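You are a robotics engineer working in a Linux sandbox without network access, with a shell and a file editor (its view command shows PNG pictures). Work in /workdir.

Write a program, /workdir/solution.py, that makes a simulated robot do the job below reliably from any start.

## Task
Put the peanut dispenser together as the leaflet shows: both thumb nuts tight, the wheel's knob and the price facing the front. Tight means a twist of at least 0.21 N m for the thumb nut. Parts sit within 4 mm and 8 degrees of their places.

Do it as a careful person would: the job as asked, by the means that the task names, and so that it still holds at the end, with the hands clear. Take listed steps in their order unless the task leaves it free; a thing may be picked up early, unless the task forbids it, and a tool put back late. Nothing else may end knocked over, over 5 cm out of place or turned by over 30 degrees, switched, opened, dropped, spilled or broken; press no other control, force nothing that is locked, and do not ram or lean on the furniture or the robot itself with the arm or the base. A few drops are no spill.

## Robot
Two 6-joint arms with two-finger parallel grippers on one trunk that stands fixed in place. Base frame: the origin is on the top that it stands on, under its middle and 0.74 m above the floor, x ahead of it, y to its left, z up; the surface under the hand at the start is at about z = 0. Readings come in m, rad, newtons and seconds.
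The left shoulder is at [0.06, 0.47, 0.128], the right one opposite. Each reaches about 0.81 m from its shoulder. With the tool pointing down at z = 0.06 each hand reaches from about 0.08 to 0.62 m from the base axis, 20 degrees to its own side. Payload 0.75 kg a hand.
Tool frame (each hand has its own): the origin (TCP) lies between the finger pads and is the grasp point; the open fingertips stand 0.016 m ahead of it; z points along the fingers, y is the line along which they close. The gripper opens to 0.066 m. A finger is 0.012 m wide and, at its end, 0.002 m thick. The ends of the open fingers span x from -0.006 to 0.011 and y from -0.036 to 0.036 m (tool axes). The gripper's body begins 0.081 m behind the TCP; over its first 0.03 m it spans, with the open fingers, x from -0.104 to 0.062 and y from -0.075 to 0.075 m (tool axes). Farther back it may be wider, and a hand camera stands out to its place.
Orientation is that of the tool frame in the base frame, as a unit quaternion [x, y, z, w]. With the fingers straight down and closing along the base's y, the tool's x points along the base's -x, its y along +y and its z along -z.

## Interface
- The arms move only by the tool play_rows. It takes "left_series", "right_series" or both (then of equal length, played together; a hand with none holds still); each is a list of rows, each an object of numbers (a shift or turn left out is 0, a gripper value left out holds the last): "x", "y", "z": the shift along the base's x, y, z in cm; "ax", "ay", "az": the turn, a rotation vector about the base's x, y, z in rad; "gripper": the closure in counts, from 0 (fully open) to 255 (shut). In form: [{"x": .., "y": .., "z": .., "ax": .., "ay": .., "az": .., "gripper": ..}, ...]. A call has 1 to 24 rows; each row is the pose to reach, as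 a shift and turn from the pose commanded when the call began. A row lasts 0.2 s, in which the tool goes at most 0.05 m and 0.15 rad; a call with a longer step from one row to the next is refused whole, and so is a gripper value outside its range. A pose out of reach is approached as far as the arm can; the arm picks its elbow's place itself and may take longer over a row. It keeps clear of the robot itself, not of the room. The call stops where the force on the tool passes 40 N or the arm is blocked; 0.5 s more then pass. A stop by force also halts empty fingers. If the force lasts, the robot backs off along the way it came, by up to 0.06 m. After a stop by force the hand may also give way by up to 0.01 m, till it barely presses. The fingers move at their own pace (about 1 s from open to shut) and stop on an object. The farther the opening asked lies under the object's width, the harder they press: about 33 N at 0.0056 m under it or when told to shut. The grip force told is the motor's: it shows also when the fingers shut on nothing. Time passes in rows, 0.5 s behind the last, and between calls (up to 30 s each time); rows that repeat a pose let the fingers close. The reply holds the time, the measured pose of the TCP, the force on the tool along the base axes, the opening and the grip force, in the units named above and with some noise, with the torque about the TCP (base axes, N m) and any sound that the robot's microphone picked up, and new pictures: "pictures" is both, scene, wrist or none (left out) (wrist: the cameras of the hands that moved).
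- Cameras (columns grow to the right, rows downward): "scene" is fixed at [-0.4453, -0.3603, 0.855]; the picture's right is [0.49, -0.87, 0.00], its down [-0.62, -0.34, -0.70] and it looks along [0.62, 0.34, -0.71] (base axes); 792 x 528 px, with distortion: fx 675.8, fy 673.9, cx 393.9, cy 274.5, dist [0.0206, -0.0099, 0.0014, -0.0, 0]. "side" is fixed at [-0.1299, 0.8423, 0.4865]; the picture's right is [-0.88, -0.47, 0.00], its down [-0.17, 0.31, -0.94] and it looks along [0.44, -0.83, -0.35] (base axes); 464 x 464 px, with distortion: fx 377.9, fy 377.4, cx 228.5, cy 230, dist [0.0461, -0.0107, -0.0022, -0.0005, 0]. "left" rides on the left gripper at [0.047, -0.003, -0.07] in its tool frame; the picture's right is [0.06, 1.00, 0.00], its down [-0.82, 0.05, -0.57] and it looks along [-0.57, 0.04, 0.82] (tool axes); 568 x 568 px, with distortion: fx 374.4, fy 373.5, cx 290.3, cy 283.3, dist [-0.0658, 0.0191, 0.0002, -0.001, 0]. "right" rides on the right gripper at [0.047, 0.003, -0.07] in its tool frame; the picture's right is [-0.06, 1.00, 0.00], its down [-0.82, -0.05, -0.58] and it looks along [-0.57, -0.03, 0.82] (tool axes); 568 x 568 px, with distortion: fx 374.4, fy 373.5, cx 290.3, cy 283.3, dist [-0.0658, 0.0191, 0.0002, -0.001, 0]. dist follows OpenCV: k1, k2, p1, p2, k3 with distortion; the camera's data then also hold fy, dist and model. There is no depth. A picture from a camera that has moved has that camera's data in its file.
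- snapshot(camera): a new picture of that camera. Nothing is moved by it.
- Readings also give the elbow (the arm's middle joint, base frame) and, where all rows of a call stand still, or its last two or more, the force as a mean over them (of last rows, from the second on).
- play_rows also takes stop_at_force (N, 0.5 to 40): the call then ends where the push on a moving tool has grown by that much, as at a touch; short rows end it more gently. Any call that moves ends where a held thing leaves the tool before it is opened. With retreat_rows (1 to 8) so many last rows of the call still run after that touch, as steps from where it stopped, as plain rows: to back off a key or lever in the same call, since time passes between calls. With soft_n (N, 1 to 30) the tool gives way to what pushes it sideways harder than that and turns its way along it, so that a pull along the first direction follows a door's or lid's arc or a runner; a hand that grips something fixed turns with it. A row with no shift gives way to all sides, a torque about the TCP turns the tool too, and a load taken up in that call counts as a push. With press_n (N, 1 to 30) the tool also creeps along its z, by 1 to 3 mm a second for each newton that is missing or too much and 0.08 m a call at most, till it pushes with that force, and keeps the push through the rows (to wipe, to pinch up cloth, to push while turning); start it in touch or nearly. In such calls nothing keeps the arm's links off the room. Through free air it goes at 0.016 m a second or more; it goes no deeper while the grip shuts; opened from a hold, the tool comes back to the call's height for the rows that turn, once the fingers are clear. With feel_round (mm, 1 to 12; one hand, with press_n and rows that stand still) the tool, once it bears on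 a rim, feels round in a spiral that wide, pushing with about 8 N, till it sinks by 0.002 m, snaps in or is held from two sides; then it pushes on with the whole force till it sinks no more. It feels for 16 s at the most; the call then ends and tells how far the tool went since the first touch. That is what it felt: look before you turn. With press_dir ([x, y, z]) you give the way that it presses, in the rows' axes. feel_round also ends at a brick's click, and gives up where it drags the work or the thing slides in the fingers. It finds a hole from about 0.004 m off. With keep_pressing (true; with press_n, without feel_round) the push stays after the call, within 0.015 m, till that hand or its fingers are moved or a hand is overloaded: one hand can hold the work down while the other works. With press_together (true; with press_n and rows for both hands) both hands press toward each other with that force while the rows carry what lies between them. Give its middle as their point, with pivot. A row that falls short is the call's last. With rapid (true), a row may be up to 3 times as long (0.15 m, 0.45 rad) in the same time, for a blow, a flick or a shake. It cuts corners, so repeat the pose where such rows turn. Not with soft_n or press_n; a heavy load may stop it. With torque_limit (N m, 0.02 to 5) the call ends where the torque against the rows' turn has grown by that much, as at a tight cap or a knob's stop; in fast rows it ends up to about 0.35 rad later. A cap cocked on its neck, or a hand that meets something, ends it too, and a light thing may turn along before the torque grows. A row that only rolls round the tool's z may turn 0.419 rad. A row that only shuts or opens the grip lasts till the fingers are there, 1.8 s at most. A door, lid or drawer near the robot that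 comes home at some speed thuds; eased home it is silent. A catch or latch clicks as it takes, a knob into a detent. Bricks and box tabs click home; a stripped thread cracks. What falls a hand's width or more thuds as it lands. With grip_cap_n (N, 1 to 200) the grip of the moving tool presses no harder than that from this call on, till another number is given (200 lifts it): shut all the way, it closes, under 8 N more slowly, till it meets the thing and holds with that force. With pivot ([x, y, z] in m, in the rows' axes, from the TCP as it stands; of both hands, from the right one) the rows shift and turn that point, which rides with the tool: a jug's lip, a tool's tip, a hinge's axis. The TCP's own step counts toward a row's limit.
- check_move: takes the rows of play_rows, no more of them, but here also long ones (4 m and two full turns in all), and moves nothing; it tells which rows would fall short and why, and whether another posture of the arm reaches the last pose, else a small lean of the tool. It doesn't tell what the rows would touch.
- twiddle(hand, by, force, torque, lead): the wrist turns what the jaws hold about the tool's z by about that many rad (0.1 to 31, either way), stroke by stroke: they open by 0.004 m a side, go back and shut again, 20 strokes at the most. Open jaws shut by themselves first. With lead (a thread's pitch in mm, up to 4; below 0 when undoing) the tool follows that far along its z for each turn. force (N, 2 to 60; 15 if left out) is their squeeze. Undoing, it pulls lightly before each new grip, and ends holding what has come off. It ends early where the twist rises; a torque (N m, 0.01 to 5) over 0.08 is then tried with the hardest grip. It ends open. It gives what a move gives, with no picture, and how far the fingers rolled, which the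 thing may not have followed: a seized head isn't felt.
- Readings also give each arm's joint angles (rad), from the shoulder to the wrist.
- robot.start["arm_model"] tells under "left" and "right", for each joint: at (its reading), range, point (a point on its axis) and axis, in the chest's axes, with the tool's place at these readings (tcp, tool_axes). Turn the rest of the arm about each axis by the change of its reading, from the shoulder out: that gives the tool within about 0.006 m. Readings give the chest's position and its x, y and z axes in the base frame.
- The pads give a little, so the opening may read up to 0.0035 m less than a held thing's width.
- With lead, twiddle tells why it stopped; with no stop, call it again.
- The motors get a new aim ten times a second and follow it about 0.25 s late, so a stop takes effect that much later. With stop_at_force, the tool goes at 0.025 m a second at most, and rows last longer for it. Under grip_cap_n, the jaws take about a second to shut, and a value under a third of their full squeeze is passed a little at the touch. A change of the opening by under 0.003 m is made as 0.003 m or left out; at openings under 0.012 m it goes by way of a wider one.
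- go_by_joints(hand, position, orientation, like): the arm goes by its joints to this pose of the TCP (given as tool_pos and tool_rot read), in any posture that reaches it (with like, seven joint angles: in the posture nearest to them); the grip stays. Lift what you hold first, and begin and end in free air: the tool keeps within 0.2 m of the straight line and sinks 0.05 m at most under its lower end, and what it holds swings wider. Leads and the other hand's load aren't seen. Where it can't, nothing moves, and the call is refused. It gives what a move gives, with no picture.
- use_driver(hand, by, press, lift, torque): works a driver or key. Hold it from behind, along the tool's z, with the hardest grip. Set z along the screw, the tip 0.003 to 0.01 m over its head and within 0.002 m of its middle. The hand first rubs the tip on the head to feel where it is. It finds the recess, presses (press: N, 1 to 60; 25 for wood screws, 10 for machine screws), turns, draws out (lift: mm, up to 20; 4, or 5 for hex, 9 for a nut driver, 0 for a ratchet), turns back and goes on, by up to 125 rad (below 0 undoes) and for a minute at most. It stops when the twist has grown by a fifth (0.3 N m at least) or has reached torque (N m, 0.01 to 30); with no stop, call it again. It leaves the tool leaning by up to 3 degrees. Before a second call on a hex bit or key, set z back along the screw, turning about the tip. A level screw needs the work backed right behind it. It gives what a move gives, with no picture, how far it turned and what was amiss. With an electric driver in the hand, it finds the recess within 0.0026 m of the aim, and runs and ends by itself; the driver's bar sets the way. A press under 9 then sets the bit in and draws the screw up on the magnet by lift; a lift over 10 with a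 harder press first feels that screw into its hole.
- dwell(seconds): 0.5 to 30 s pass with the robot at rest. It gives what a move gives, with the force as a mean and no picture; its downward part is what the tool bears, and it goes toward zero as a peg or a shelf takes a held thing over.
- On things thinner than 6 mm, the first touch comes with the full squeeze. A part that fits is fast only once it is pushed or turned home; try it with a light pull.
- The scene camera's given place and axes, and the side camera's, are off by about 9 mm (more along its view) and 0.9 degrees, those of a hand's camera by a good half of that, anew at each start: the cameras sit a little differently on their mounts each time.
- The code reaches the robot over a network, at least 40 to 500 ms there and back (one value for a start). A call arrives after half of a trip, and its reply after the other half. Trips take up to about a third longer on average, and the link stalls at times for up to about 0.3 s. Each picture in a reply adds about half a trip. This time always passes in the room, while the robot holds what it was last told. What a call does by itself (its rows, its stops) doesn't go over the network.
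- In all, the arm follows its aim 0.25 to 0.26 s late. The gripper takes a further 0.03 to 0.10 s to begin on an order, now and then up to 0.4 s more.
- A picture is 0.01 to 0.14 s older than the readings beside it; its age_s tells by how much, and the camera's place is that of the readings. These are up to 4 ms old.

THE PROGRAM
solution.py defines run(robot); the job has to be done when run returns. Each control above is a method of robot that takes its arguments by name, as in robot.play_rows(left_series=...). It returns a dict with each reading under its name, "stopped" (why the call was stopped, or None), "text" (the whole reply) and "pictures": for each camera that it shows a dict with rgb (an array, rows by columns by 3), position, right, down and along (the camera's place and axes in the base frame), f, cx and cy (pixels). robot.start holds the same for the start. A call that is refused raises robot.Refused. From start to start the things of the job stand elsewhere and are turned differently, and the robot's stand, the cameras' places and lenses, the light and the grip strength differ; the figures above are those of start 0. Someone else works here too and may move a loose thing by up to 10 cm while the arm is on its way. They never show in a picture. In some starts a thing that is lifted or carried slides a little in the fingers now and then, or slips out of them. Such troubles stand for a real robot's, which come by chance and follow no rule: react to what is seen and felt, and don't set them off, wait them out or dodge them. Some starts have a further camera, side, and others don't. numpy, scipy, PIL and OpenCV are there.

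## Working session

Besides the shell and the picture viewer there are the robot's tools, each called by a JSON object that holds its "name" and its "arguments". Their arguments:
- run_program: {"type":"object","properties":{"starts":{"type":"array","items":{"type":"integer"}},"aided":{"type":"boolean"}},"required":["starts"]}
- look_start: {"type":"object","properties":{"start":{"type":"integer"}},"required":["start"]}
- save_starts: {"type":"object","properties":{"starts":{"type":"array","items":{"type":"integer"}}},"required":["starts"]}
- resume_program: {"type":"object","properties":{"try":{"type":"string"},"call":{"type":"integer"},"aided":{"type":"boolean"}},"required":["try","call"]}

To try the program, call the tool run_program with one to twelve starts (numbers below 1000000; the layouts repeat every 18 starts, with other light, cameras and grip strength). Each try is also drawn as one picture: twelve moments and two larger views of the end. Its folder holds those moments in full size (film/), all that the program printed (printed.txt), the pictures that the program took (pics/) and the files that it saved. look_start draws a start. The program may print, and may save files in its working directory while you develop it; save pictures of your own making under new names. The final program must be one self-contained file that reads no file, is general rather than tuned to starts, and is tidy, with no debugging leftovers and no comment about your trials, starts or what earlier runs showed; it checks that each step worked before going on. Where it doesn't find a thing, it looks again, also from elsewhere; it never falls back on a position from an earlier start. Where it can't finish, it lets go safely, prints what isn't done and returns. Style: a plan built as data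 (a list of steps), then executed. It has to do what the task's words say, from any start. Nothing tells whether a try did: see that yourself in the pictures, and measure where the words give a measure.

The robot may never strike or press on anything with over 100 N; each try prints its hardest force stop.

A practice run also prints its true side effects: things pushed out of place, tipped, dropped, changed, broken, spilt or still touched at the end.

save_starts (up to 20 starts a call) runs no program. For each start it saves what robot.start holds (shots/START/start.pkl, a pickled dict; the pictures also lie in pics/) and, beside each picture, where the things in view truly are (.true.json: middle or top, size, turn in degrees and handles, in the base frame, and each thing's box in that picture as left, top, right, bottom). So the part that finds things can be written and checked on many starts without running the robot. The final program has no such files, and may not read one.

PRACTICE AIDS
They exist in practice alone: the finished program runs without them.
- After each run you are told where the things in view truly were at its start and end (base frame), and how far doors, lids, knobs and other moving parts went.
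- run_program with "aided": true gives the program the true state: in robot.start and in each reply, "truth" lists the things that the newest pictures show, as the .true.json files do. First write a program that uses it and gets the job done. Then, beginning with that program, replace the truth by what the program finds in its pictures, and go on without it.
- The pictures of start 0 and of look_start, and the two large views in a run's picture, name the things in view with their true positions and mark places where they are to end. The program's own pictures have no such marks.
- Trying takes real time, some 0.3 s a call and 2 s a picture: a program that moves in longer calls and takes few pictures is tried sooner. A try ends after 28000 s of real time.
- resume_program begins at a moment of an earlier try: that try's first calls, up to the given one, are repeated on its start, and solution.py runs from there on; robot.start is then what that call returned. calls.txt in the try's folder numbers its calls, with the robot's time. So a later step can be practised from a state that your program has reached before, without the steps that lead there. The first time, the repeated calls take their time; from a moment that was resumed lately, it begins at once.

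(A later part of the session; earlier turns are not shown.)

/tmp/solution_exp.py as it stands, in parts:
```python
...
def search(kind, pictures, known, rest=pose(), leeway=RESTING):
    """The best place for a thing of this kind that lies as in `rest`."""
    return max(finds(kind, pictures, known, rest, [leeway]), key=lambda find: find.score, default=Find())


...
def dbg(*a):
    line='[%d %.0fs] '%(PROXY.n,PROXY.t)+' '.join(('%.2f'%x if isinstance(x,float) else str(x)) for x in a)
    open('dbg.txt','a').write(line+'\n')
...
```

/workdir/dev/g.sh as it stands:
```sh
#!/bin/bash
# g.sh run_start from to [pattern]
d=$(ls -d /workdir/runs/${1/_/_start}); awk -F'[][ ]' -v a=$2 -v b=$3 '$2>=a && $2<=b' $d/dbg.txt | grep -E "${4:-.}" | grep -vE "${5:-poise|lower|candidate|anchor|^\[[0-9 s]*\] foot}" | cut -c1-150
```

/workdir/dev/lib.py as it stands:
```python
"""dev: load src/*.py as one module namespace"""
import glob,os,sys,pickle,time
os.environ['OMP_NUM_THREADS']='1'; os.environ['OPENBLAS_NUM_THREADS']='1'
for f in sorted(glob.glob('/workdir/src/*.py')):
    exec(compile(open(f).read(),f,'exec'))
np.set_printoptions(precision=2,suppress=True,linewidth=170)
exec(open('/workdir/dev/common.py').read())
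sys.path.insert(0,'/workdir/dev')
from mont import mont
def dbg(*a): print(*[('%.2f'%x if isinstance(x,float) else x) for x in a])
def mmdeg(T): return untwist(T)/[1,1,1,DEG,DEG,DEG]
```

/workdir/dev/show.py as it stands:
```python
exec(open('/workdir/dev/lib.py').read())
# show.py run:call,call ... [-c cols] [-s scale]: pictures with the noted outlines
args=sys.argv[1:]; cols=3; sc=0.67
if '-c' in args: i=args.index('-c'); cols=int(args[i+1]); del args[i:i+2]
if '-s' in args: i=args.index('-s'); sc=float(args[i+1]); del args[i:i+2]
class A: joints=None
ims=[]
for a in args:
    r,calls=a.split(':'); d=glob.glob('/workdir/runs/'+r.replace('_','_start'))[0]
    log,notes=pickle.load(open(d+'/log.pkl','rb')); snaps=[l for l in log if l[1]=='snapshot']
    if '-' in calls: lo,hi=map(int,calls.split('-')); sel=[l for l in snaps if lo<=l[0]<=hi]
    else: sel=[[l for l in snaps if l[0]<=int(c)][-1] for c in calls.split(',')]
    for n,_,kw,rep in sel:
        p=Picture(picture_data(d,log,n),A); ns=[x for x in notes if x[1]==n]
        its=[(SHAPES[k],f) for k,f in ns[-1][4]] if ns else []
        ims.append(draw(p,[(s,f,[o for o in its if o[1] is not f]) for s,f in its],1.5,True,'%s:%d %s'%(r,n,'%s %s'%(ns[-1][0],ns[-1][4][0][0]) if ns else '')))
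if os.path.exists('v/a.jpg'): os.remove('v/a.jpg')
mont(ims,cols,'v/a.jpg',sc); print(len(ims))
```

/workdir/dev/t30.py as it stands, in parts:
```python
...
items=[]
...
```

View /workdir/v/a.jpg

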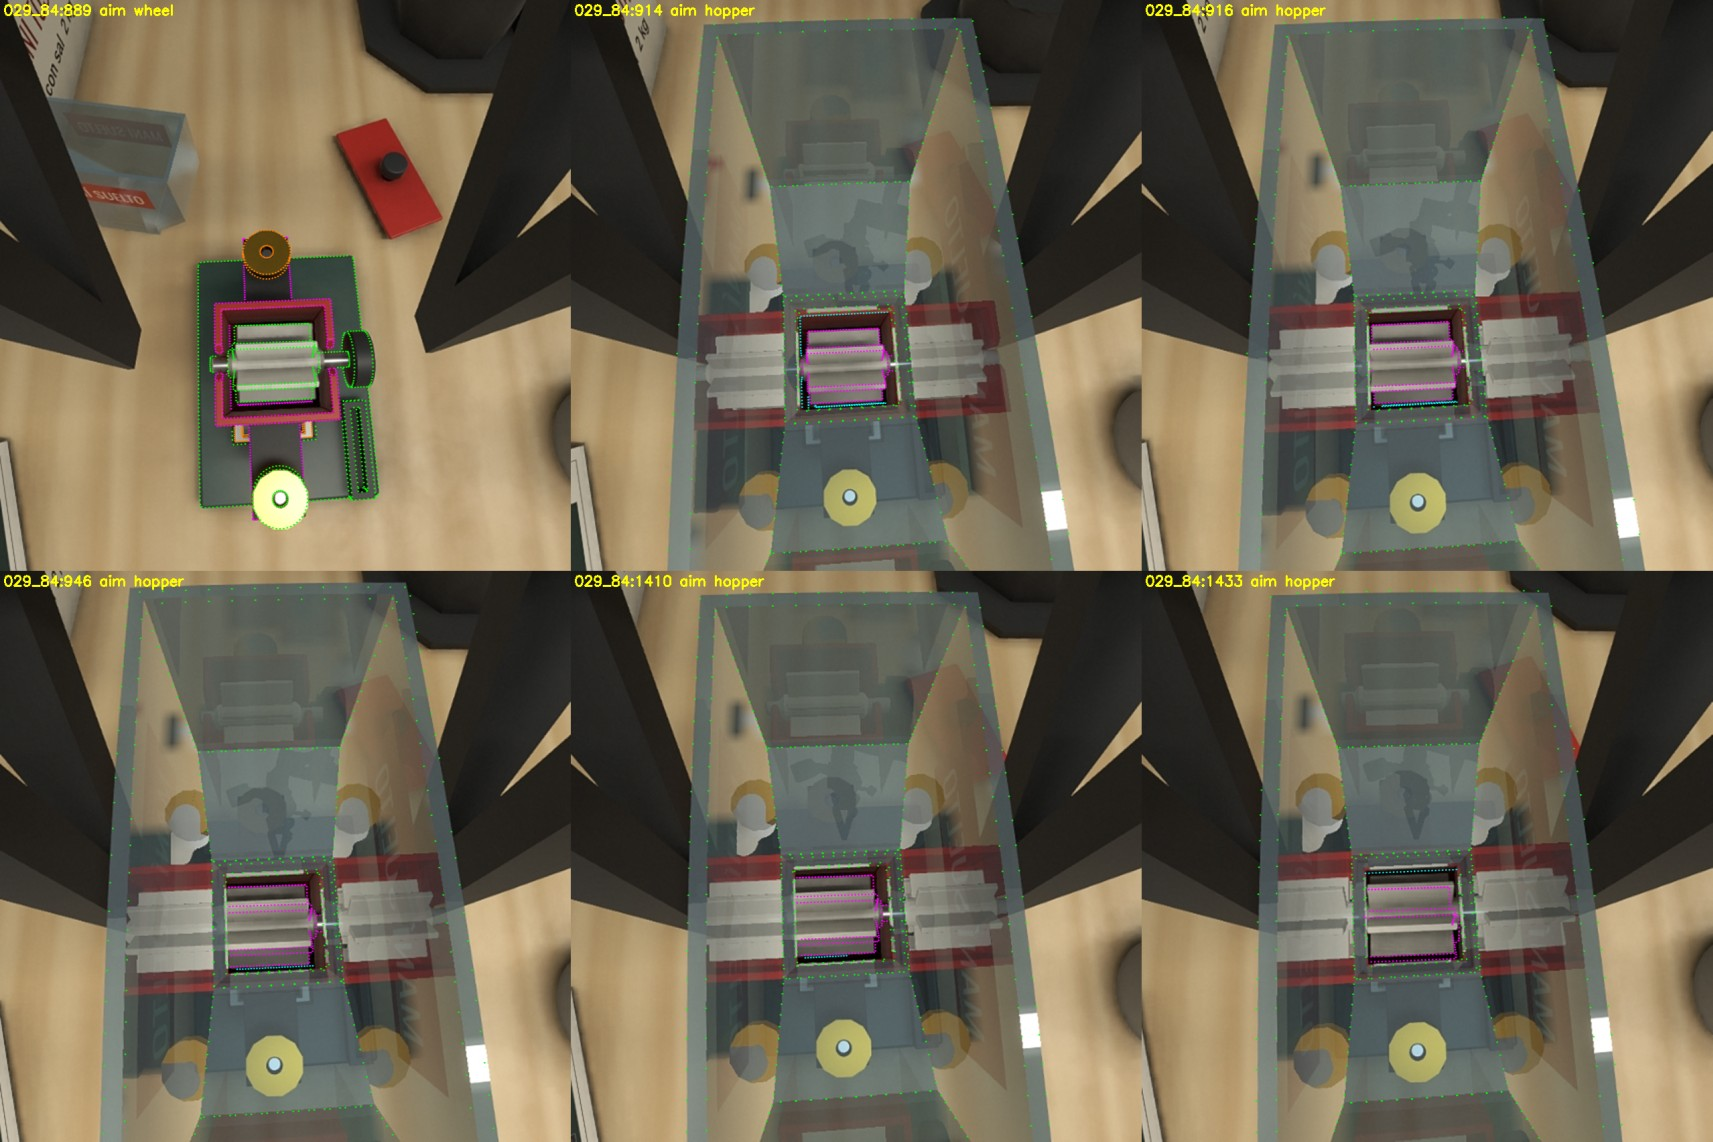

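View /workdir/v/b.jpg

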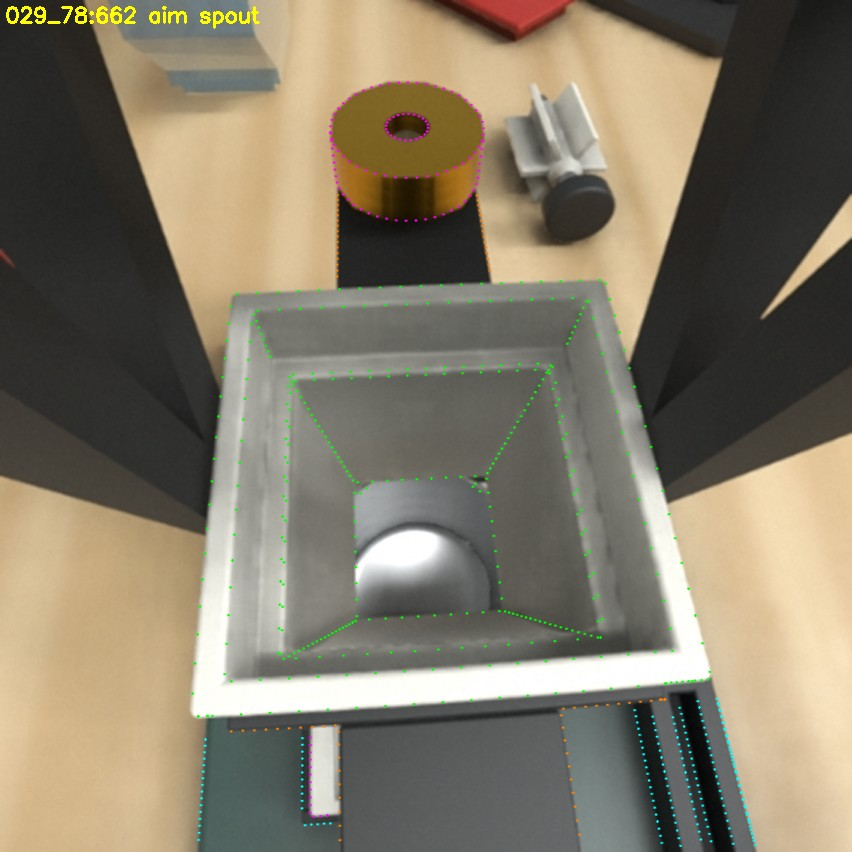

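```bash
cd /workdir && cat src/20_shapes.py | sed -n 95,227p
```

```text
    def hides(self, points, eye, margin=-0.05):
        """Which of the points have a solid between them and the eye."""
        hidden = np.zeros(len(points), bool)
        for planes in self.planes:
            near = points @ planes[:, :3].T + planes[:, 3] - margin
            far = planes[:, :3] @ eye + planes[:, 3] - margin
            cross = near / np.where(near == far, 1e-9, near - far)
            enter = np.where(near > 0, np.where(far > 0, 2, cross), 0).max(1)
            leave = np.where((near <= 0) & (far > 0), cross, 1).min(1)
            hidden |= enter < leave
        return hidden

    def edges(self, eye):
        """The edge points that are seen from the eye, and their tangents."""
        sight = eye - self.points
        grazing = (sight * self.side_a).sum(1) * (sight * self.side_b).sum(1) < 0
        index = np.flatnonzero(~self.smooth | grazing)
        lifted = self.points[index] + 0.3 * sight[index] / norm(sight[index], axis=1, keepdims=True)
        index = index[~self.hides(lifted, eye)]
        return self.points[index], self.tangents[index]


BOTH = (-1, 1)


def foot_shape():
    solids = [rounded(box((-100, 100), (-70, 70), (2, 14)), 3.5)]
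    for s in BOTH:
        solids += [rod(9, 14, 88, 70 * s, 10), rod(3.9, 88, 106.7, 70 * s, 10),
                   box((51 * s, 53.8 * s), (-22.8, 42.8), (14, 18.5))]
        solids += [box((20 * s, 51 * s), (10 + 30 * t, 10 + 32.8 * t), (14, 18.5)) for t in BOTH]
    return Shape(solids + [wall + (-62, -54, 0) for wall in walls(35.8, 8.8, 14, 25.4, 5.1)])


def dish_shape():
    rim = sides(*(rect(a, b, z) for a, b in ((50, 29), (47.1, 23.6)) for z in (0, 18)))
    dividers = [box((23.6 * s, 27.1 * s), (-23.6, 23.6), (4, 18)) for s in BOTH]
    return Shape(rim + dividers + [box((-47.1, 47.1), (-23.6, 23.6), (0, 4))])


def bridge_shape():
    arms = [box((29.9 * s, 85 * s), (-14.9, 14.9), (0, 8)) for s in BOTH]
    return Shape(walls(29.9, 29.9, 0, 8, 5.3) + arms, [ring(4.7, 8, 70 * s) for s in BOTH])


def spout_shape():
    funnel = sides(rect(24, 24, 27), rect(21.7, 21.7, 27), rect(16.3, 16.3, 0), rect(13.5, 13.5, 0))
    return Shape(walls(28, 28, 26, 42, 3.3) + walls(25, 25, 26, 29, 3.3) + funnel)


def housing_shape():
    solids = [box((28 * s, 24.8 * s), (-28, 28), (8.5, 50)) for s in BOTH]
    solids += [box((-24.8, 24.8), (28 * s, 24.8 * s), (8.5, 30)) for s in BOTH]
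    cheek = ((24.8, 30), (4.9, 30), (4.9, 46), (8, 50), (24.8, 50))
    solids += [np.array([(x * s, y * t, z) for x, z in cheek for y in (24.8, 28)]) for s in BOTH for t in BOTH]
    return Shape(solids + walls(24.9, 24.9, 0, 8.5, 3.9))


def wheel_shape():
    """The axle runs along y, with the knob at its negative end."""
    rounds = [rod(14.3, -47.3, -38.3), rod(4, -38.3, 31.4), rod(7, -22.3, 22.3)]
    vanes = [apply(turn(y=k * 60 * DEG), box((-19, 19), (-19.2, 19.2), (-1.5, 1.5))) for k in range(3)]
    return Shape([solid + (0, 0, 17.2) for solid in [apply(turn(x=-90 * DEG), r) for r in rounds] + vanes])


def hopper_shape():
    profile = ((60, 108), (60, 48), (28, 16))
    faces = [np.array([(x * u, y * s, z) for x, z in profile for u in BOTH for y in (25, 28)]) for s in BOTH]
    ends = [np.array([((x - t) * s, y, z) for x, z in profile[k:k + 2] for t in (0, 3) for y in (-25, 25)])
            for s in BOTH for k in (0, 1)]
    labels = [np.array([(x, 28 * s, z) for x, z in ((-40, 63.7), (40, 63.7), (40, 91.4), (-40, 91.4))]) for s in BOTH]
    return Shape(faces + ends + walls(28, 28, 8, 16, 3.2) + walls(24.9, 24.9, 0, 8.5, 3.9), labels)


def lid_shape():
    return Shape([rounded(box((-61, 61), (-29, 29), (8, 12)), 1.2), box((-56, 56), (-24, 24), (0, 8)),
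                  rod(7.5, 12, 21.5), rod(11.4, 21.5, 33.2)])


def board_shape():
    rests = [box((41 * s, 51 * s), (-52, 8), (6, 18)) for s in BOTH]
    return Shape([box((-100, 100), (-62.5, 62.5), (0, 6)), box((-40, 40), (38, 57), (6, 18))] + rests)


def leaflet_shape():
    panel = apply(pose((125, -96.5, 0), rot((60 * DEG, 0, 0))), rect(50, 35, 0) + (0, 51, 0))
    return Shape([np.r_[rect(210, 96, 0), box((-210, 210), (57, 60), [265])]], [panel], step=4)


SHAPES = {
    "foot": foot_shape(),
    "dish": dish_shape(),
    "cup": Shape([np.r_[ring(21, 2), ring(22.5, 40)]], [ring(21.5, 40)]),
    "bridge": bridge_shape(),
    "nut": Shape([rod(14.8, 5, 15), rod(8, 0, 5)], [ring(4.1, 0), ring(4.1, 15)]),
    "spout": spout_shape(),
    "housing": housing_shape(),
    "wheel": wheel_shape(),
    "hopper": hopper_shape(),
    "lid": lid_shape(),
    "plate": Shape([rounded(box((-30, 30), (-3.1, 3.1), (0, 42)), 1.5)], step=(2, 0.2, 2), yellow=True),
    "board": board_shape(),
    "case": Shape([box((-100, 100), (-75, 75), (0, 130))], [rect(100, 24, 130)], step=4),
    "leaflet": leaflet_shape(),
    "arm base": Shape([rod(104, 0, 22), rod(66, 22, 160), box((-210, -60), (-50, 50), (0, 50))], step=4),
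    "arm's berth": Shape([rod(132, 0, 45), rod(92, 45, 200)], step=20),
    "mast": Shape([rod(51, 0, 42), rod(38, 42, 85), np.r_[ring(26, 70), ring(30, 600, -150)]], step=4),
}


class Fingers:
    """The two fingers in the tool frame at a given opening: their outline and the view they block."""

    OUTLINE = np.array([[(-2, 0, 16), (-17, 4.2, -26)], [(-2, 0, 16), (7.8, 0, 16)], [(7.8, 2, 16), (16.6, 19.8, -26)]])
    BODY = np.array([(-2, 0, 16), (7.8, 0, 16), (7.8, 2, 16), (-2, 2, 16), (-27, 7, -54), (-22, 28, -54),
                     (30, 5.6, -42), (20, 26.5, -42), (34, 7, -54), (33, 29, -50), (33, 7, -62), (33, 29, -62)])

    yellow = False

    def __init__(self, opening):
        self.opening = opening

    def side(self, points, sign):
        return (points + (0, self.opening / 2, 0)) * (1, sign, 1)

    def edges(self, eye):
        lines = np.concatenate([along(*self.side(ends, s), 1.2)[1:] for s in BOTH for ends in self.OUTLINE])
        return lines[:, :3], lines[:, 3:]

    def bodies(self):
        return [self.side(self.BODY, s) for s in BOTH]
```

```bash
cd /workdir && for d in runs/029_start*; do echo $d $(grep "placed wheel" $d/dbg.txt | head -1 | cut -c1-120); done; cat runs/029_start84/printed.txt | tail -30
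```

```text
runs/029_start73 [909 1422s] placed wheel 0.59 307 0.90 -0.25 [ 0.07 0.67 -0.4 0.33 -2.53 -0.01]
runs/029_start74 [783 1352s] placed wheel 0.64 314 0.95 -0.53 [ 2.5 1.09 -0.64 0.63 -9.11 -0.42]
runs/029_start75 [712 1333s] placed wheel 0.76 304 1.61 -1.82 [ 0.34 -1.47 -1.84 0.08 -3.03 -0.15]
runs/029_start76 [692 1194s] placed wheel 0.76 311 0.50 -0.83 [-0.27 0.3 -0.87 0.1 -0.63 0.25]
runs/029_start77 [844 1536s] placed wheel 0.77 313 1.42 -0.92 [-0.22 1.19 -0.91 0. -1.93 0.17]
runs/029_start78 [1154 1881s] placed wheel 0.67 324 1.56 -0.59 [ 2.9 1.68 -0.58 0.44 -9.1 0.18]
runs/029_start79 [675 1276s] placed wheel 0.78 385 0.52 -1.37 [ 1.28 -0.01 -1.41 -0.29 -5.98 -0.04]
runs/029_start80 [743 1328s] placed wheel 0.71 394 0.62 -1.58 [ 0.01 -0.23 -1.62 0.11 -2.03 0.24]
runs/029_start81 [717 1313s] placed wheel 0.64 315 0.38 -0.31 [-2.52 0.21 -0.19 0.25 9.66 -0.04]
runs/029_start82 [758 1498s] placed wheel 0.76 393 0.63 -1.45 [ 2.45 -0.6 -1.31 -0.19 -9.27 -0.03]
runs/029_start83 [827 1717s] placed wheel 0.79 279 0.48 -0.72 [ 2.59 0.3 -0.7 -0.44 -9.29 -0.16]
runs/029_start84 [887 1488s] placed wheel 0.77 320 0.98 -1.66 [ 3.22 0.97 -1.5 0.12 -9.84 -0.77]
While trying to set the hopper in the housing: the hopper does not go in.
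The dispenser is put together.
```

```bash
cd /workdir && dev/g.sh 029_84 1187 1250 "track|placed|host|FETCH" XXX | cut -c1-150; python dev/show.py 029_84:889,1211,1214,1410 -c 2 -s 1.1
```

```text
[1211 1951s]    track 0.74 782 [-1.34 -1.01 -0.2   0.12  0.28 -0.64]
[1211 1951s] placed wheel 0.76 246 3.44 1.03 [-0.8   3.    0.69 -0.71 -1.19 -0.47]
[1211 1951s] FETCH hopper hopper right tilt 20 [0.72] None
[1214 1961s]    track 0.66 782 [ 0.79  0.46 -0.2   0.06  0.13 -0.09]
[1214 1961s]    host 0.71 335 [ 0.1  -0.14 -0.03  0.01 -0.04  0.34]
[1238 1996s]    track 0.57 685 [ 0.8   0.48  0.19 -0.12 -0.03  0.11]
[1238 1996s]    host 0.93 65 [ 0.22 -0.23 -0.01  0.    0.    0.14]
[1242 2003s]    track 0.55 597 [ 0.06 -0.27  0.35 -0.22  0.02  0.1 ]
[1242 2003s]    host 0.86 27 [ 0.31 -0.07 -0.    0.    0.    0.29]
[1247 2011s]    track 0.50 616 [-0.02  0.25  0.48 -0.13 -0.04 -0.02]
[1247 2011s]    host 0.00 0 [ 0.  0.  0.  0.  0. -0.]
4
```

View /workdir/v/a.jpg

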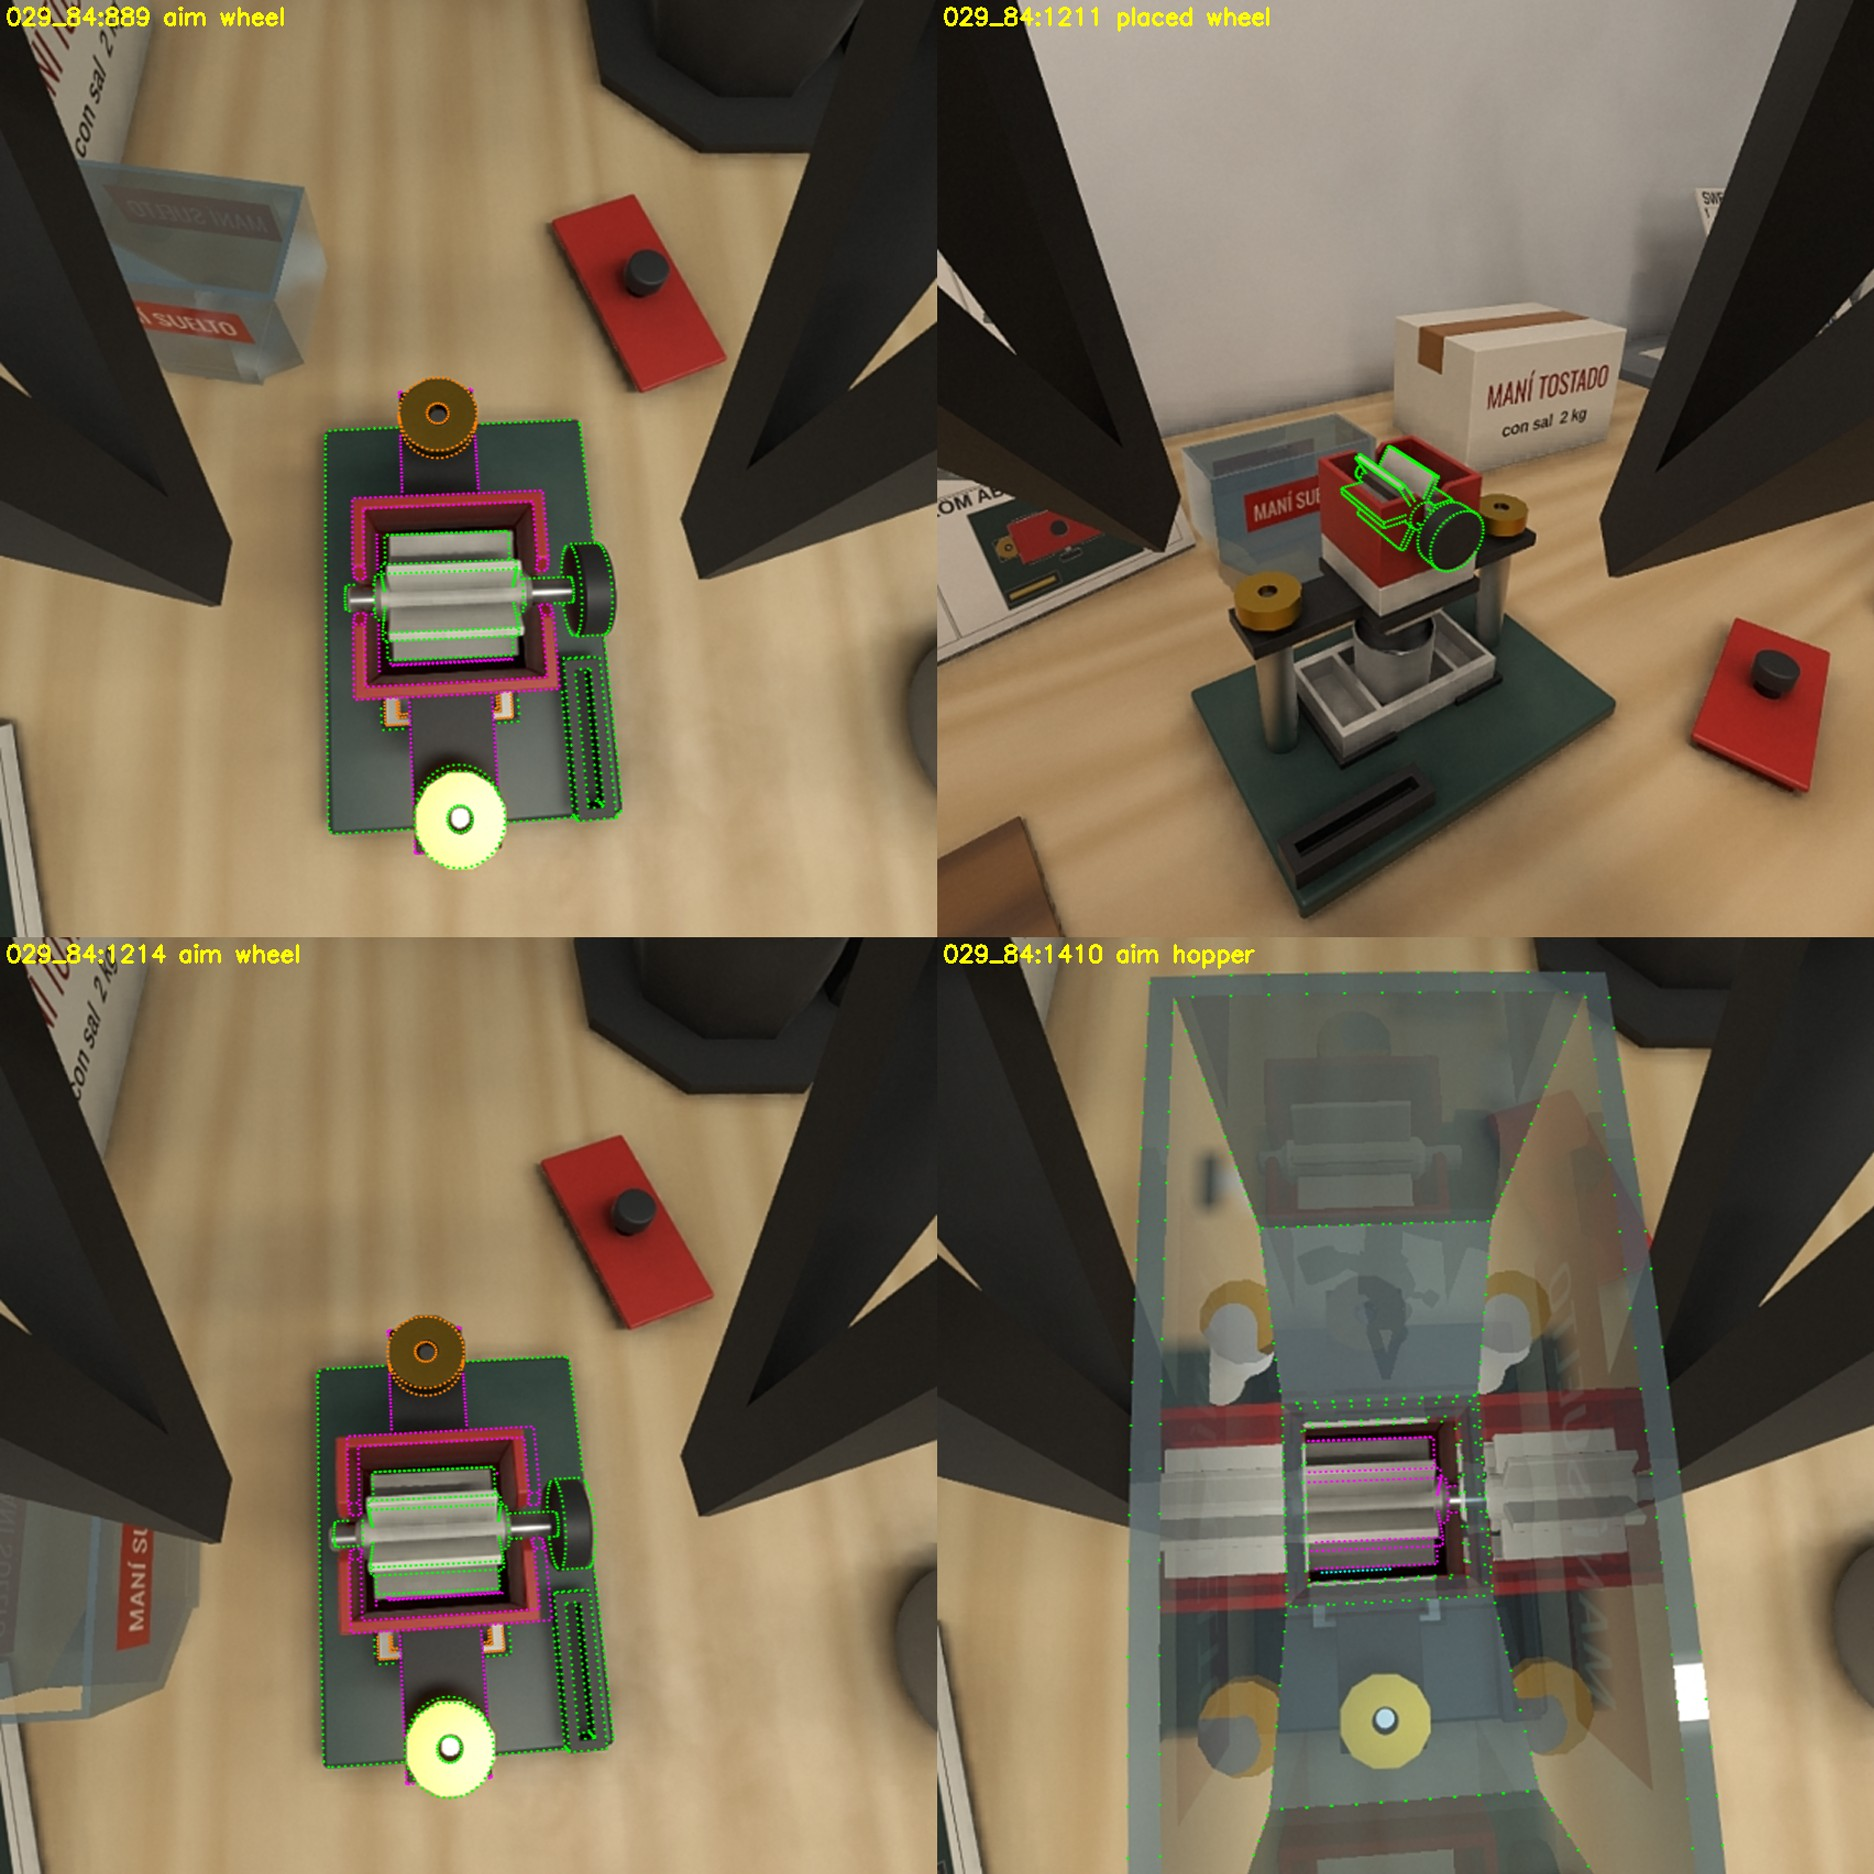

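```bash
cd /workdir && cat src/30_vision.py; cat dev/lib.py | head -80
```

```text
# ---------------------------------------------------------------- pictures and edge fitting

class Picture:
    """A picture of a hand camera, with its lens and the joint angles that it was taken at."""

    def __init__(self, data, arm):
        self.rgb, self.arm, self.joints = data["rgb"], arm, arm.joints
        self.call = data.get("call")  #dev
        self.focal, self.centre = np.array([data["f"], data["fy"]]), np.array([data["cx"], data["cy"]])
        self.dist = np.array(data["dist"], float)
        axes = Rotation.from_matrix(np.c_[data["right"], data["down"], data["along"]]).as_matrix()
        self.stated = pose(np.array(data["position"]) * 1000, axes)
        self.tone = np.sqrt(self.rgb.astype(np.float32) + 10) * 16
        self.size = np.array(self.rgb.shape[1::-1])
        self.blocked = np.zeros(self.rgb.shape[:2], np.uint8)
        self.masks = None

    @property
    def frame(self):
        """The camera's pose in the base frame, by the arm's present calibration."""
        return self.arm.tool(self.joints) @ self.arm.mount

    @cached_property
    def yellowness(self):
        red, green, blue = np.log(self.rgb + np.float32(8)).transpose(2, 0, 1)
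        return np.clip((np.minimum(red, green + 0.2) - blue - 0.55) / 0.3, 0, 1)

    def project(self, points):
        """Pixels of points that are given in the camera's frame."""
        xy = points[..., :2] / np.maximum(points[..., 2:], 1)
        r2, k = np.minimum((xy * xy).sum(-1, keepdims=True), 2.0), self.dist
        bent = xy * (1 + k[0] * r2 + k[1] * r2 * r2) + 2 * k[[2, 3]] * xy[..., :1] * xy[..., 1:]
        return (bent + k[[3, 2]] * (r2 + 2 * xy * xy)) * self.focal + self.centre

    def rays(self, pixels):
        """Directions in the camera's frame in which the pixels look."""
        lens = np.array([[self.focal[0], 0, self.centre[0]], [0, self.focal[1], self.centre[1]], [0, 0, 1]])
        xy = cv2.undistortPoints(np.array(pixels, float).reshape(-1, 1, 2), lens, self.dist).reshape(-1, 2)
        return np.c_[xy, np.ones(len(xy))]

    def cover(self, mask, corners, margin=4):
        """Marks in the mask what a convex body, given in the camera's frame, covers."""
        def in_view(points):
            return norm(points[:, :2], axis=1) < 1.4 * points[:, 2]

        if not in_view(corners).all():
            a, b = np.triu_indices(len(corners), 1)
            corners = np.concatenate([corners[a] + (corners[b] - corners[a]) * s for s in np.linspace(0, 1, 25)])
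            corners = corners[in_view(corners)]
        if len(corners):
            hull = cv2.convexHull(self.project(corners).round().astype(np.int32))
            cv2.fillConvexPoly(mask, hull, 1)
            cv2.polylines(mask, [hull], True, 1, 2 * margin + 1)

    def shows(self, pixels):
        index = np.clip(pixels, 0, self.size - 1).astype(int)
        within = ((pixels > 3) & (pixels < self.size - 4)).all(-1)
        return within & (self.blocked[index[..., 1], index[..., 0]] == 0)

    def steps(self, pixels, normals, reach, count, yellow):
        """Along each normal, the offsets and the strengths of the strongest steps in colour."""
        def sample(image, along=0, across=0):
            shifted = spots + (along * normals + across * normals[:, ::-1] * (1, -1))[:, None]
            return cv2.remap(image, shifted.astype(np.float32), None, cv2.INTER_LINEAR, borderMode=cv2.BORDER_REPLICATE)

        offsets = np.arange(-reach - 1.5, reach + 1.6, 0.5)
        spots = pixels[:, None] + offsets[:, None] * normals[:, None]
        tones = sum(sample(self.tone, across=k) for k in range(-2, 3)) / 5
        slope = norm(tones[:, 4:] - tones[:, :-4] + tones[:, 3:-1] - tones[:, 1:-3], axis=2) / 3
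        before, here, after = slope[:, :-2], slope[:, 1:-1], slope[:, 2:]
        strength = ((here >= before) & (here > after) & self.shows(spots[:, 3:-3])) * here ** 2 / (here ** 2 + 25)
        if yellow:
            strength *= abs(sample(self.yellowness, 3) - sample(self.yellowness, -3))[:, 3:-3]
        exact = offsets[3:-3] + 0.25 * (before - after) / np.minimum(before - 2 * here + after, -1e-6)
        best = np.argsort(-strength, axis=1)[:, :count]
        return np.take_along_axis(exact, best, 1), np.take_along_axis(strength, best, 1)


class Group:
    """Shapes at fixed poses to each other, fitted as one."""

    yellow = False

    def __init__(self, members):
        self.members = members

    def edges(self, eye):
        found = []
        for shape, frame in self.members:
            points, tangents = shape.edges(apply(inv(frame), eye))
            points, tangents = apply(frame, points), tangents @ frame[:3, :3].T
            others = [member for member in self.members if member[1] is not frame]
            seen = ~hidden(points, eye, others, -0.8)
            found.append(np.c_[points, tangents][seen])
        found = np.concatenate(found)
        return found[:, :3], found[:, 3:]


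def hidden(points, eye, screens, margin):
    result = np.zeros(len(points), bool)
    for shape, frame in screens:
        result |= shape.hides(apply(inv(frame), points), apply(inv(frame), eye), margin)
    return result


def outline(picture, shape, frame, screens=(), most=900):
    """A shape's visible edge points with their pixels and normals; poses are in the camera's frame."""
    points, tangents = shape.edges(inv(frame)[:3, 3])
    placed = apply(frame, points)
    pixels = picture.project(placed)
    ways = picture.project(placed + tangents @ frame[:3, :3].T) - pixels
    lengths = norm(ways, axis=1)
    index = np.flatnonzero(picture.shows(pixels) & (placed[:, 2] > 15) & (lengths * placed[:, 2] > 0.3 * picture.focal[0]))
    index = index[~hidden(placed[index], np.zeros(3), screens, 0.8)]
    index = index[::1 + len(index) // most]
    return points[index], pixels[index], ways[index, ::-1] * (-1, 1) / lengths[index, None]


@dataclass
class Fit:
    frame: np.ndarray
    doubt: np.ndarray
    score: float = 0.0
    count: int = 0


def fit(picture, shape, guess, doubt, screens=()):
    """Moves a shape from a guessed pose in the camera's frame till its edges lie on the picture's.

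    Many starts are drawn from the guess's covariance `doubt`, and the best one is polished. The
    score is the share of the visible edge points that meet a clear step in colour.
    """
    frame, prior = guess, np.linalg.inv(doubt)
    for width, starts, most in ((1.0, 64, 260), (0.1, 32, 320), (0.0, 1, 900)):
        points, pixels, normals = outline(picture, shape, frame, screens, most)
        if len(points) < 12:
            return Fit(guess, doubt)
        placed = apply(frame, points)
        pull = np.c_[normals, -(normals * placed[:, :2]).sum(1) / placed[:, 2]] * picture.focal[0] / placed[:, 2:]
        pull = pull @ frame[:3, :3]
        slopes = np.c_[pull, np.cross(points, pull)]
        squares = (slopes[:, :, None] * slopes[:, None]).reshape(-1, 36)
        scatter = np.sqrt(((slopes @ doubt) * slopes).sum(1).mean() * width)
        reach = int(np.clip(2.5 * scatter, 4, 50))
        offsets, strengths = picture.steps(pixels, normals, reach, 6 if width else 3, shape.yellow)
        moves = RANDOM.multivariate_normal(np.zeros(6), doubt * width, starts, check_valid="ignore")
        moves[0] = 0
        moved = untwist(inv(guess) @ frame)
        for blur in np.geomspace(max(1.2, 0.4 * scatter), 0.8, 10):
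            misses = offsets - (moves @ slopes.T)[..., None]
            votes = strengths * np.exp(-0.5 * (misses / blur) ** 2)
            total = votes.sum(2)
            weights = total / (total + 0.15) * min(1, 150 / len(points)) / blur ** 2
            certainty = (weights @ squares).reshape(-1, 6, 6) + prior
            drive = (weights * (votes * misses).sum(2) / (total + 1e-9)) @ slopes - (moves + moved) @ prior
            moves = moves + np.linalg.solve(certainty, drive[..., None])[..., 0]
        scores = votes.max(2).mean(1)
        best = np.argmax(scores - 0.004 * (((moves + moved) @ prior) * (moves + moved)).sum(1))
        frame = frame @ twist(moves[best])
    return Fit(frame, np.linalg.inv(certainty[best]), float(scores[best]), len(points))


def fit_fingers(picture, guess, opening):
    """Finds the tool frame in a hand camera's frame from the dark outline of the open fingers."""
    fingers = Fingers(opening)
    points, pixels, normals = outline(picture, fingers, guess)
    cores = picture.project(apply(guess, np.sign(points[:, 1:2]) * (0, opening / 2 + 8, 0) + (5, 0, -10)))
    inward = normals * np.sign(((cores - pixels) * normals).sum(1))[:, None]
    dark = (cv2.GaussianBlur(picture.rgb.max(2), (0, 0), 1) < 75).astype(np.float32)
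    shifts = box(np.arange(-18, 18.1, 1.5), np.arange(-18, 18.1, 1.5), np.arange(-18, 18.1, 2))
    spots = picture.project(apply(guess, points[::2]) + shifts[:, None])
    contrast = sum(np.sign(k) * cv2.remap(dark, (spots + k * inward[::2]).astype(np.float32), None, cv2.INTER_LINEAR)
                   for k in (-9, -4, 4, 9))
    guess = pose(shifts[contrast.mean(1).argmax()]) @ guess
    return fit(picture, fingers, guess, spread(2, 0.5))


"""dev: load src/*.py as one module namespace"""
import glob,os,sys,pickle,time
os.environ['OMP_NUM_THREADS']='1'; os.environ['OPENBLAS_NUM_THREADS']='1'
for f in sorted(glob.glob('/workdir/src/*.py')):
    exec(compile(open(f).read(),f,'exec'))
np.set_printoptions(precision=2,suppress=True,linewidth=170)
exec(open('/workdir/dev/common.py').read())
sys.path.insert(0,'/workdir/dev')
from mont import mont
def dbg(*a): print(*[('%.2f'%x if isinstance(x,float) else x) for x in a])
def mmdeg(T): return untwist(T)/[1,1,1,DEG,DEG,DEG]
```

```bash
cd /workdir && grep -n "def sight" -A22 src/60_world.py | head -70; cat dev/common.py; grep -n "def restore" -B2 -A25 dev/*.py | head -60; grep -n "def checkpoint" -A14 dev/*.py | head -30
```

```text
KIND={'catch dish':'dish','measuring cup':'cup','dispenser bridge':'bridge','price plate':'plate','dispenser spout':'spout','wheel housing':'housing','paddle wheel':'wheel','clear hopper':'hopper','hopper lid':'lid','thumb nut':'nut','peanut case':'case','drying board':'board','dispenser leaflet':'leaflet','dispenser foot':'foot'}
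def truth_frames(truth):
    out={}
    for t in truth:
        k=KIND.get(t['name'])
        if k is None: continue
        c=np.array(t['centre'])*1000; f=flat(c[0],c[1],t['foot_top_z'][0]*1000,t['yaw']*DEG)
        if k=='wheel': f=f@flat(0,8.5,0)
        if k=='nut': k='nut 2' if 'nut 1' in out else 'nut 1'
        out[k]=f
    return out
def draw(picture,items,scale=2,rotate=True,text=None):
    im=cv2.resize(np.ascontiguousarray(picture.rgb[...,::-1]),None,fx=scale,fy=scale,interpolation=cv2.INTER_CUBIC)
    cols=[(0,255,0),(255,0,255),(255,255,0),(0,128,255)]
    for i,it in enumerate(items):
        p,px,n=outline(picture,it[0],it[1],it[2] if len(it)>2 else (),500)
        for u in px: cv2.circle(im,tuple((((u+.5)*scale-.5)*8).round().astype(int).tolist()),5,cols[i%4],-1,cv2.LINE_AA,3)
    if rotate: im=cv2.rotate(im,cv2.ROTATE_180)
    if text: cv2.putText(im,text,(5,22),0,.7,(0,255,255),2)
    return im
def layout(n):
    import json,glob
    th={}
    for f in sorted(glob.glob(f'/workdir/shots/{n%18}/pics/*.true.json')):
        for t in json.load(open(f))['things']: th[(t['name'],tuple(t['centre']))]=t
    return truth_frames(list(th.values()))
def load_run(d):
    """-> log with rgb restored, notes"""
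    import glob,os
    log,notes=pickle.load(open(d+'/log.pkl','rb'))
    files={c:sorted(glob.glob(d+'/pics/*_%s.png'%c),key=lambda f:int(os.path.basename(f).split('_')[0])) for c in('left','right','scene','side')}
    for n,name,kw,rep in log[::-1]:
        for cam,v in rep['pictures'].items():
            if files[cam]: v['rgb']=np.ascontiguousarray(cv2.imread(files[cam].pop())[...,::-1]); v['call']=n
    return log,notes
def replay(d):
    """-> arms, pictures (uncalibrated), truth frames"""
    log,notes=load_run(d)
    class R: pass
    robot=R(); robot.start=log[0][3]; arms=[Arm(robot,s) for s in('left','right')]; pics=[]
    for n,name,kw,rep in log[1:]:
        if name=='snapshot':
            robot.snapshot=lambda camera:rep; a=arms[kw['camera']=='right']; p=a.look()
            if p: pics.append(p)
        elif 'left_width' in rep:
            for a in arms:
                if a.side+'_series' in kw or kw.get('hand')==a.side: a.read(rep)
    n=int(d.rstrip('/').split('start')[-1]); TR=layout(n); TR.setdefault('foot',flat(280,-80,0,-np.pi/2))
    return arms,pics,TR
def picture_data(d,log,n):
    """the picture of call n, read from the run's folder"""
    import glob,os
    cam=next(iter([l for l in log if l[0]==n][0][3]['pictures']))
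    calls=[l[0] for l in log if cam in l[3]['pictures']]
    files=sorted(glob.glob(d+'/pics/*_%s.png'%cam),key=lambda f:int(os.path.basename(f).split('_')[0]))
    v=dict([l for l in log if l[0]==n][0][3]['pictures'][cam]); v['call']=n
    v['rgb']=np.ascontiguousarray(cv2.imread(files[len(files)-len(calls)+calls.index(n)])[...,::-1]); return v
dev/wrap.py-31-    pickle.dump(st,open('ck%d.pkl'%k,'wb'))
dev/wrap.py-32-    dbg('CHECKPOINT',k,job.pending[0].name if job.pending else 'end','call',r.n,'real %.0fs'%(time.time()-r.t0),'cpu %.0fs'%time.process_time()); r.save()
dev/wrap.py:33:def restore(robot,path):
dev/wrap.py-34-    st=pickle.load(open(path,'rb'))
dev/wrap.py-35-    global Arm
dev/wrap.py-36-    real=Arm; Arm=lambda robot,side: object.__new__(real)
dev/wrap.py-37-    init=Bench.__init__; Bench.__init__=lambda s,arms: s.__dict__.update(arms=arms,ceiling=0)
dev/wrap.py-38-    job=Job(robot); Arm=real; Bench.__init__=init
dev/wrap.py-39-    for a,d in zip(job.arms,st['arms']): a.trim=pose(); a.hold=a.load=None; a.__dict__.update(d); a.robot=robot; a.drag=np.zeros((2,6)) if np.shape(getattr(a,'drag',0))!=(2,6) else a.drag
dev/wrap.py-40-    job.bench.things=[Thing(*t) for t in st['things']]; job.loose=[job.bench.things[i] for i in st['loose']]; job.built={n:job.bench.things[i] for n,i in st['built'].items()}; job.foot=job.built['foot']
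dev/wrap.py-41-    job.done=st.get('done',set(job.built)-{'foot'}); job.last_seen=st.get('last_seen',{})
dev/wrap.py-42-    return job
dev/wrap.py-43-def record(arm,before,batch): PROXY.moves.append((PROXY.n,arm.side,before,arm.aim.copy(),np.array(batch),arm.joints,arm.load.kind if arm.load else None,arm.reply[arm.side+'_contact_force']))
dev/wrap.py:26:def checkpoint(job):
dev/wrap.py-27-    r=PROXY; k=r.ck; r.ck+=1
dev/wrap.py-28-    arms=[{kk:v for kk,v in a.__dict__.items() if kk not in('hold','robot','load')} for a in job.arms]
dev/wrap.py-29-    for a in arms: a['reply']={kk:v for kk,v in a['reply'].items() if kk!='pictures'}
dev/wrap.py-30-    st=dict(arms=arms,things=[(t.kind,t.frame) for t in job.bench.things],loose=[job.bench.things.index(t) for t in job.loose],built={n:job.bench.things.index(t) for n,t in job.built.items()},done=job.done,last_seen=job.last_seen)
dev/wrap.py-31-    pickle.dump(st,open('ck%d.pkl'%k,'wb'))
dev/wrap.py-32-    dbg('CHECKPOINT',k,job.pending[0].name if job.pending else 'end','call',r.n,'real %.0fs'%(time.time()-r.t0),'cpu %.0fs'%time.process_time()); r.save()
dev/wrap.py-33-def restore(robot,path):
dev/wrap.py-34-    st=pickle.load(open(path,'rb'))
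dev/wrap.py-35-    global Arm
dev/wrap.py-36-    real=Arm; Arm=lambda robot,side: object.__new__(real)
dev/wrap.py-37-    init=Bench.__init__; Bench.__init__=lambda s,arms: s.__dict__.update(arms=arms,ceiling=0)
dev/wrap.py-38-    job=Job(robot); Arm=real; Bench.__init__=init
dev/wrap.py-39-    for a,d in zip(job.arms,st['arms']): a.trim=pose(); a.hold=a.load=None; a.__dict__.update(d); a.robot=robot; a.drag=np.zeros((2,6)) if np.shape(getattr(a,'drag',0))!=(2,6) else a.drag
dev/wrap.py-40-    job.bench.things=[Thing(*t) for t in st['things']]; job.loose=[job.bench.things[i] for i in st['loose']]; job.built={n:job.bench.things[i] for n,i in st['built'].items()}; job.foot=job.built['foot']
```

```bash
cd /workdir && for d in runs/029_start* runs/028_start*; do echo "$d $(grep -a ' host ' $d/dbg.txt | awk '{gsub(/[\[\]]/," "); if ($4>0.55 && $5>100) {x=$6<0?-$6:$6; y=$7<0?-$7:$7; if (x>0.8||y>0.8) printf "[%s s=%s n=%s %s %s] ", $1,$4,$5,$6,$7}}')"; done
```

```text
runs/029_start73 [902 s=0.63 n=157 -0.34 -1.09] 
runs/029_start74 [776 s=0.69 n=165 -0.13 -0.84] 
runs/029_start75 
runs/029_start76 [685 s=0.76 n=203 -0.17 -0.95] 
runs/029_start77 [837 s=0.78 n=180 0.91 -0.7] 
runs/029_start78 [1147 s=0.66 n=193 -0.16 -0.82] 
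runs/029_start79 
runs/029_start80 
runs/029_start81 [710 s=0.75 n=147 -0.05 -1.77] 
runs/029_start82 
runs/029_start83 [820 s=0.89 n=109 -0.67 -1.15] 
runs/029_start84 [880 s=0.71 n=192 0.47 -1.37] [914 s=0.85 n=105 -0.19 -2.1] 
runs/028_start67 
```

```bash
cd /workdir && cat > dev/hosts.py <<'E'
import sys,glob,re,collections,numpy as np
np.set_printoptions(precision=2,suppress=True,linewidth=170)
by=collections.defaultdict(list)
for run in sys.argv[1:]:
    for d in sorted(glob.glob('/workdir/runs/%s_start*'%run)):
        step=None; held=False
        for l in open(d+'/dbg.txt'):
            m=re.search(r'FETCH (\w+)',l)
            if m: step=m.group(1); held=False
            if 'gripped' in l: held=True
            m=re.search(r' host (\S+) (\d+) \[(.*?)\]',l)
            if m: by[step,held].append([float(m.group(1)),int(m.group(2))]+[float(x) for x in m.group(3).split()])
for k,v in by.items():
    v=np.array(v); ok=(v[:,0]>.55)&(v[:,1]>100)
    print(k,len(v),'used',ok.sum(),'score',np.percentile(v[:,0],[10,50,90]),'count',np.percentile(v[:,1],[10,50,90]), 'mean',v[ok][:,2:4].mean(0) if ok.any() else '', 'sd',v[ok][:,2:4].std(0) if ok.any() else '')
E
python dev/hosts.py 029 028 026; grep -n "^def sight" -A22 src/*.py | cut -d- -f3- | head -60
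```

```text
('cup', True) 100 used 100 score [0.72 0.81 0.86] count [294.2 375.  480.2] mean [0.01 0.02] sd [0.03 0.05]
('spout', True) 122 used 38 score [0.7  0.82 0.92] count [ 47.1  78.  160.3] mean [-0.04  0.02] sd [0.16 0.07]
('housing', True) 81 used 27 score [0.39 0.53 0.63] count [169. 334. 480.] mean [0.02 0.04] sd [0.09 0.2 ]
('wheel', True) 97 used 66 score [0.66 0.78 0.87] count [ 48.2 165.  222. ] mean [ 0.03 -0.16] sd [0.18 0.46]
('hopper', False) 26 used 26 score [0.74 0.86 0.89] count [281.5 333.5 348.5] mean [ 0.04 -0.01] sd [0.17 0.22]
('hopper', True) 150 used 2 score [0.   0.   0.89] count [ 0.  0. 60.] mean [ 0.02 -1.1 ] sd [0.21 1.  ]
('lid', False) 24 used 24 score [0.65 0.74 0.84] count [530.2 578.  662.9] mean [-0.04 -0.01] sd [0.1  0.11]
('lid', True) 76 used 0 score [0. 0. 0.] count [0. 0. 0.] mean  sd 
src/65_finder.py:90:def sight(picture, shape, frame, doubt, known=()):
    """Fits a shape near a pose in the base frame; the result is in the base frame too."""
    camera = picture.frame
    screens = [(thing.shape, inv(camera) @ thing.frame) for thing in known if norm((thing.frame - frame)[:2, 3]) < 350]
    found = fit(picture, shape, inv(camera) @ frame, doubt, screens)
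    found.frame = rigid(camera @ found.frame)
    return found


src/65_finder.py:99:def sight_widely(picture, shape, frame, doubts, known=(), enough=0.88):
    """Fits within the first doubt; a fit within a later, wider one counts only if it is clearly better.

    A wide fit is made twice, since the ends of a long thing only show once its sides are found.
    """
    best = sight(picture, shape, frame, doubts[0], known)
    for doubt in doubts[1:]:
        guess = frame
        for _ in range(2):
            if best.score < enough:
                seen = sight(picture, shape, sight(picture, shape, guess, doubt, known).frame, doubts[0], known)
                guess, best = seen.frame, seen if seen.score > best.score + 0.07 else best
    return best


def best_views(pictures, shape, frame):
    """The pictures that show most of the shape at this pose, best first."""
    def worth(picture):
        local = apply(inv(picture.frame) @ frame, shape.cloud)
        return picture.shows(picture.project(local)).mean() ** 2 * 400 / norm(local.mean(0))
    return sorted((picture for picture in pictures if worth(picture) > 0.15), key=worth, reverse=True)
```

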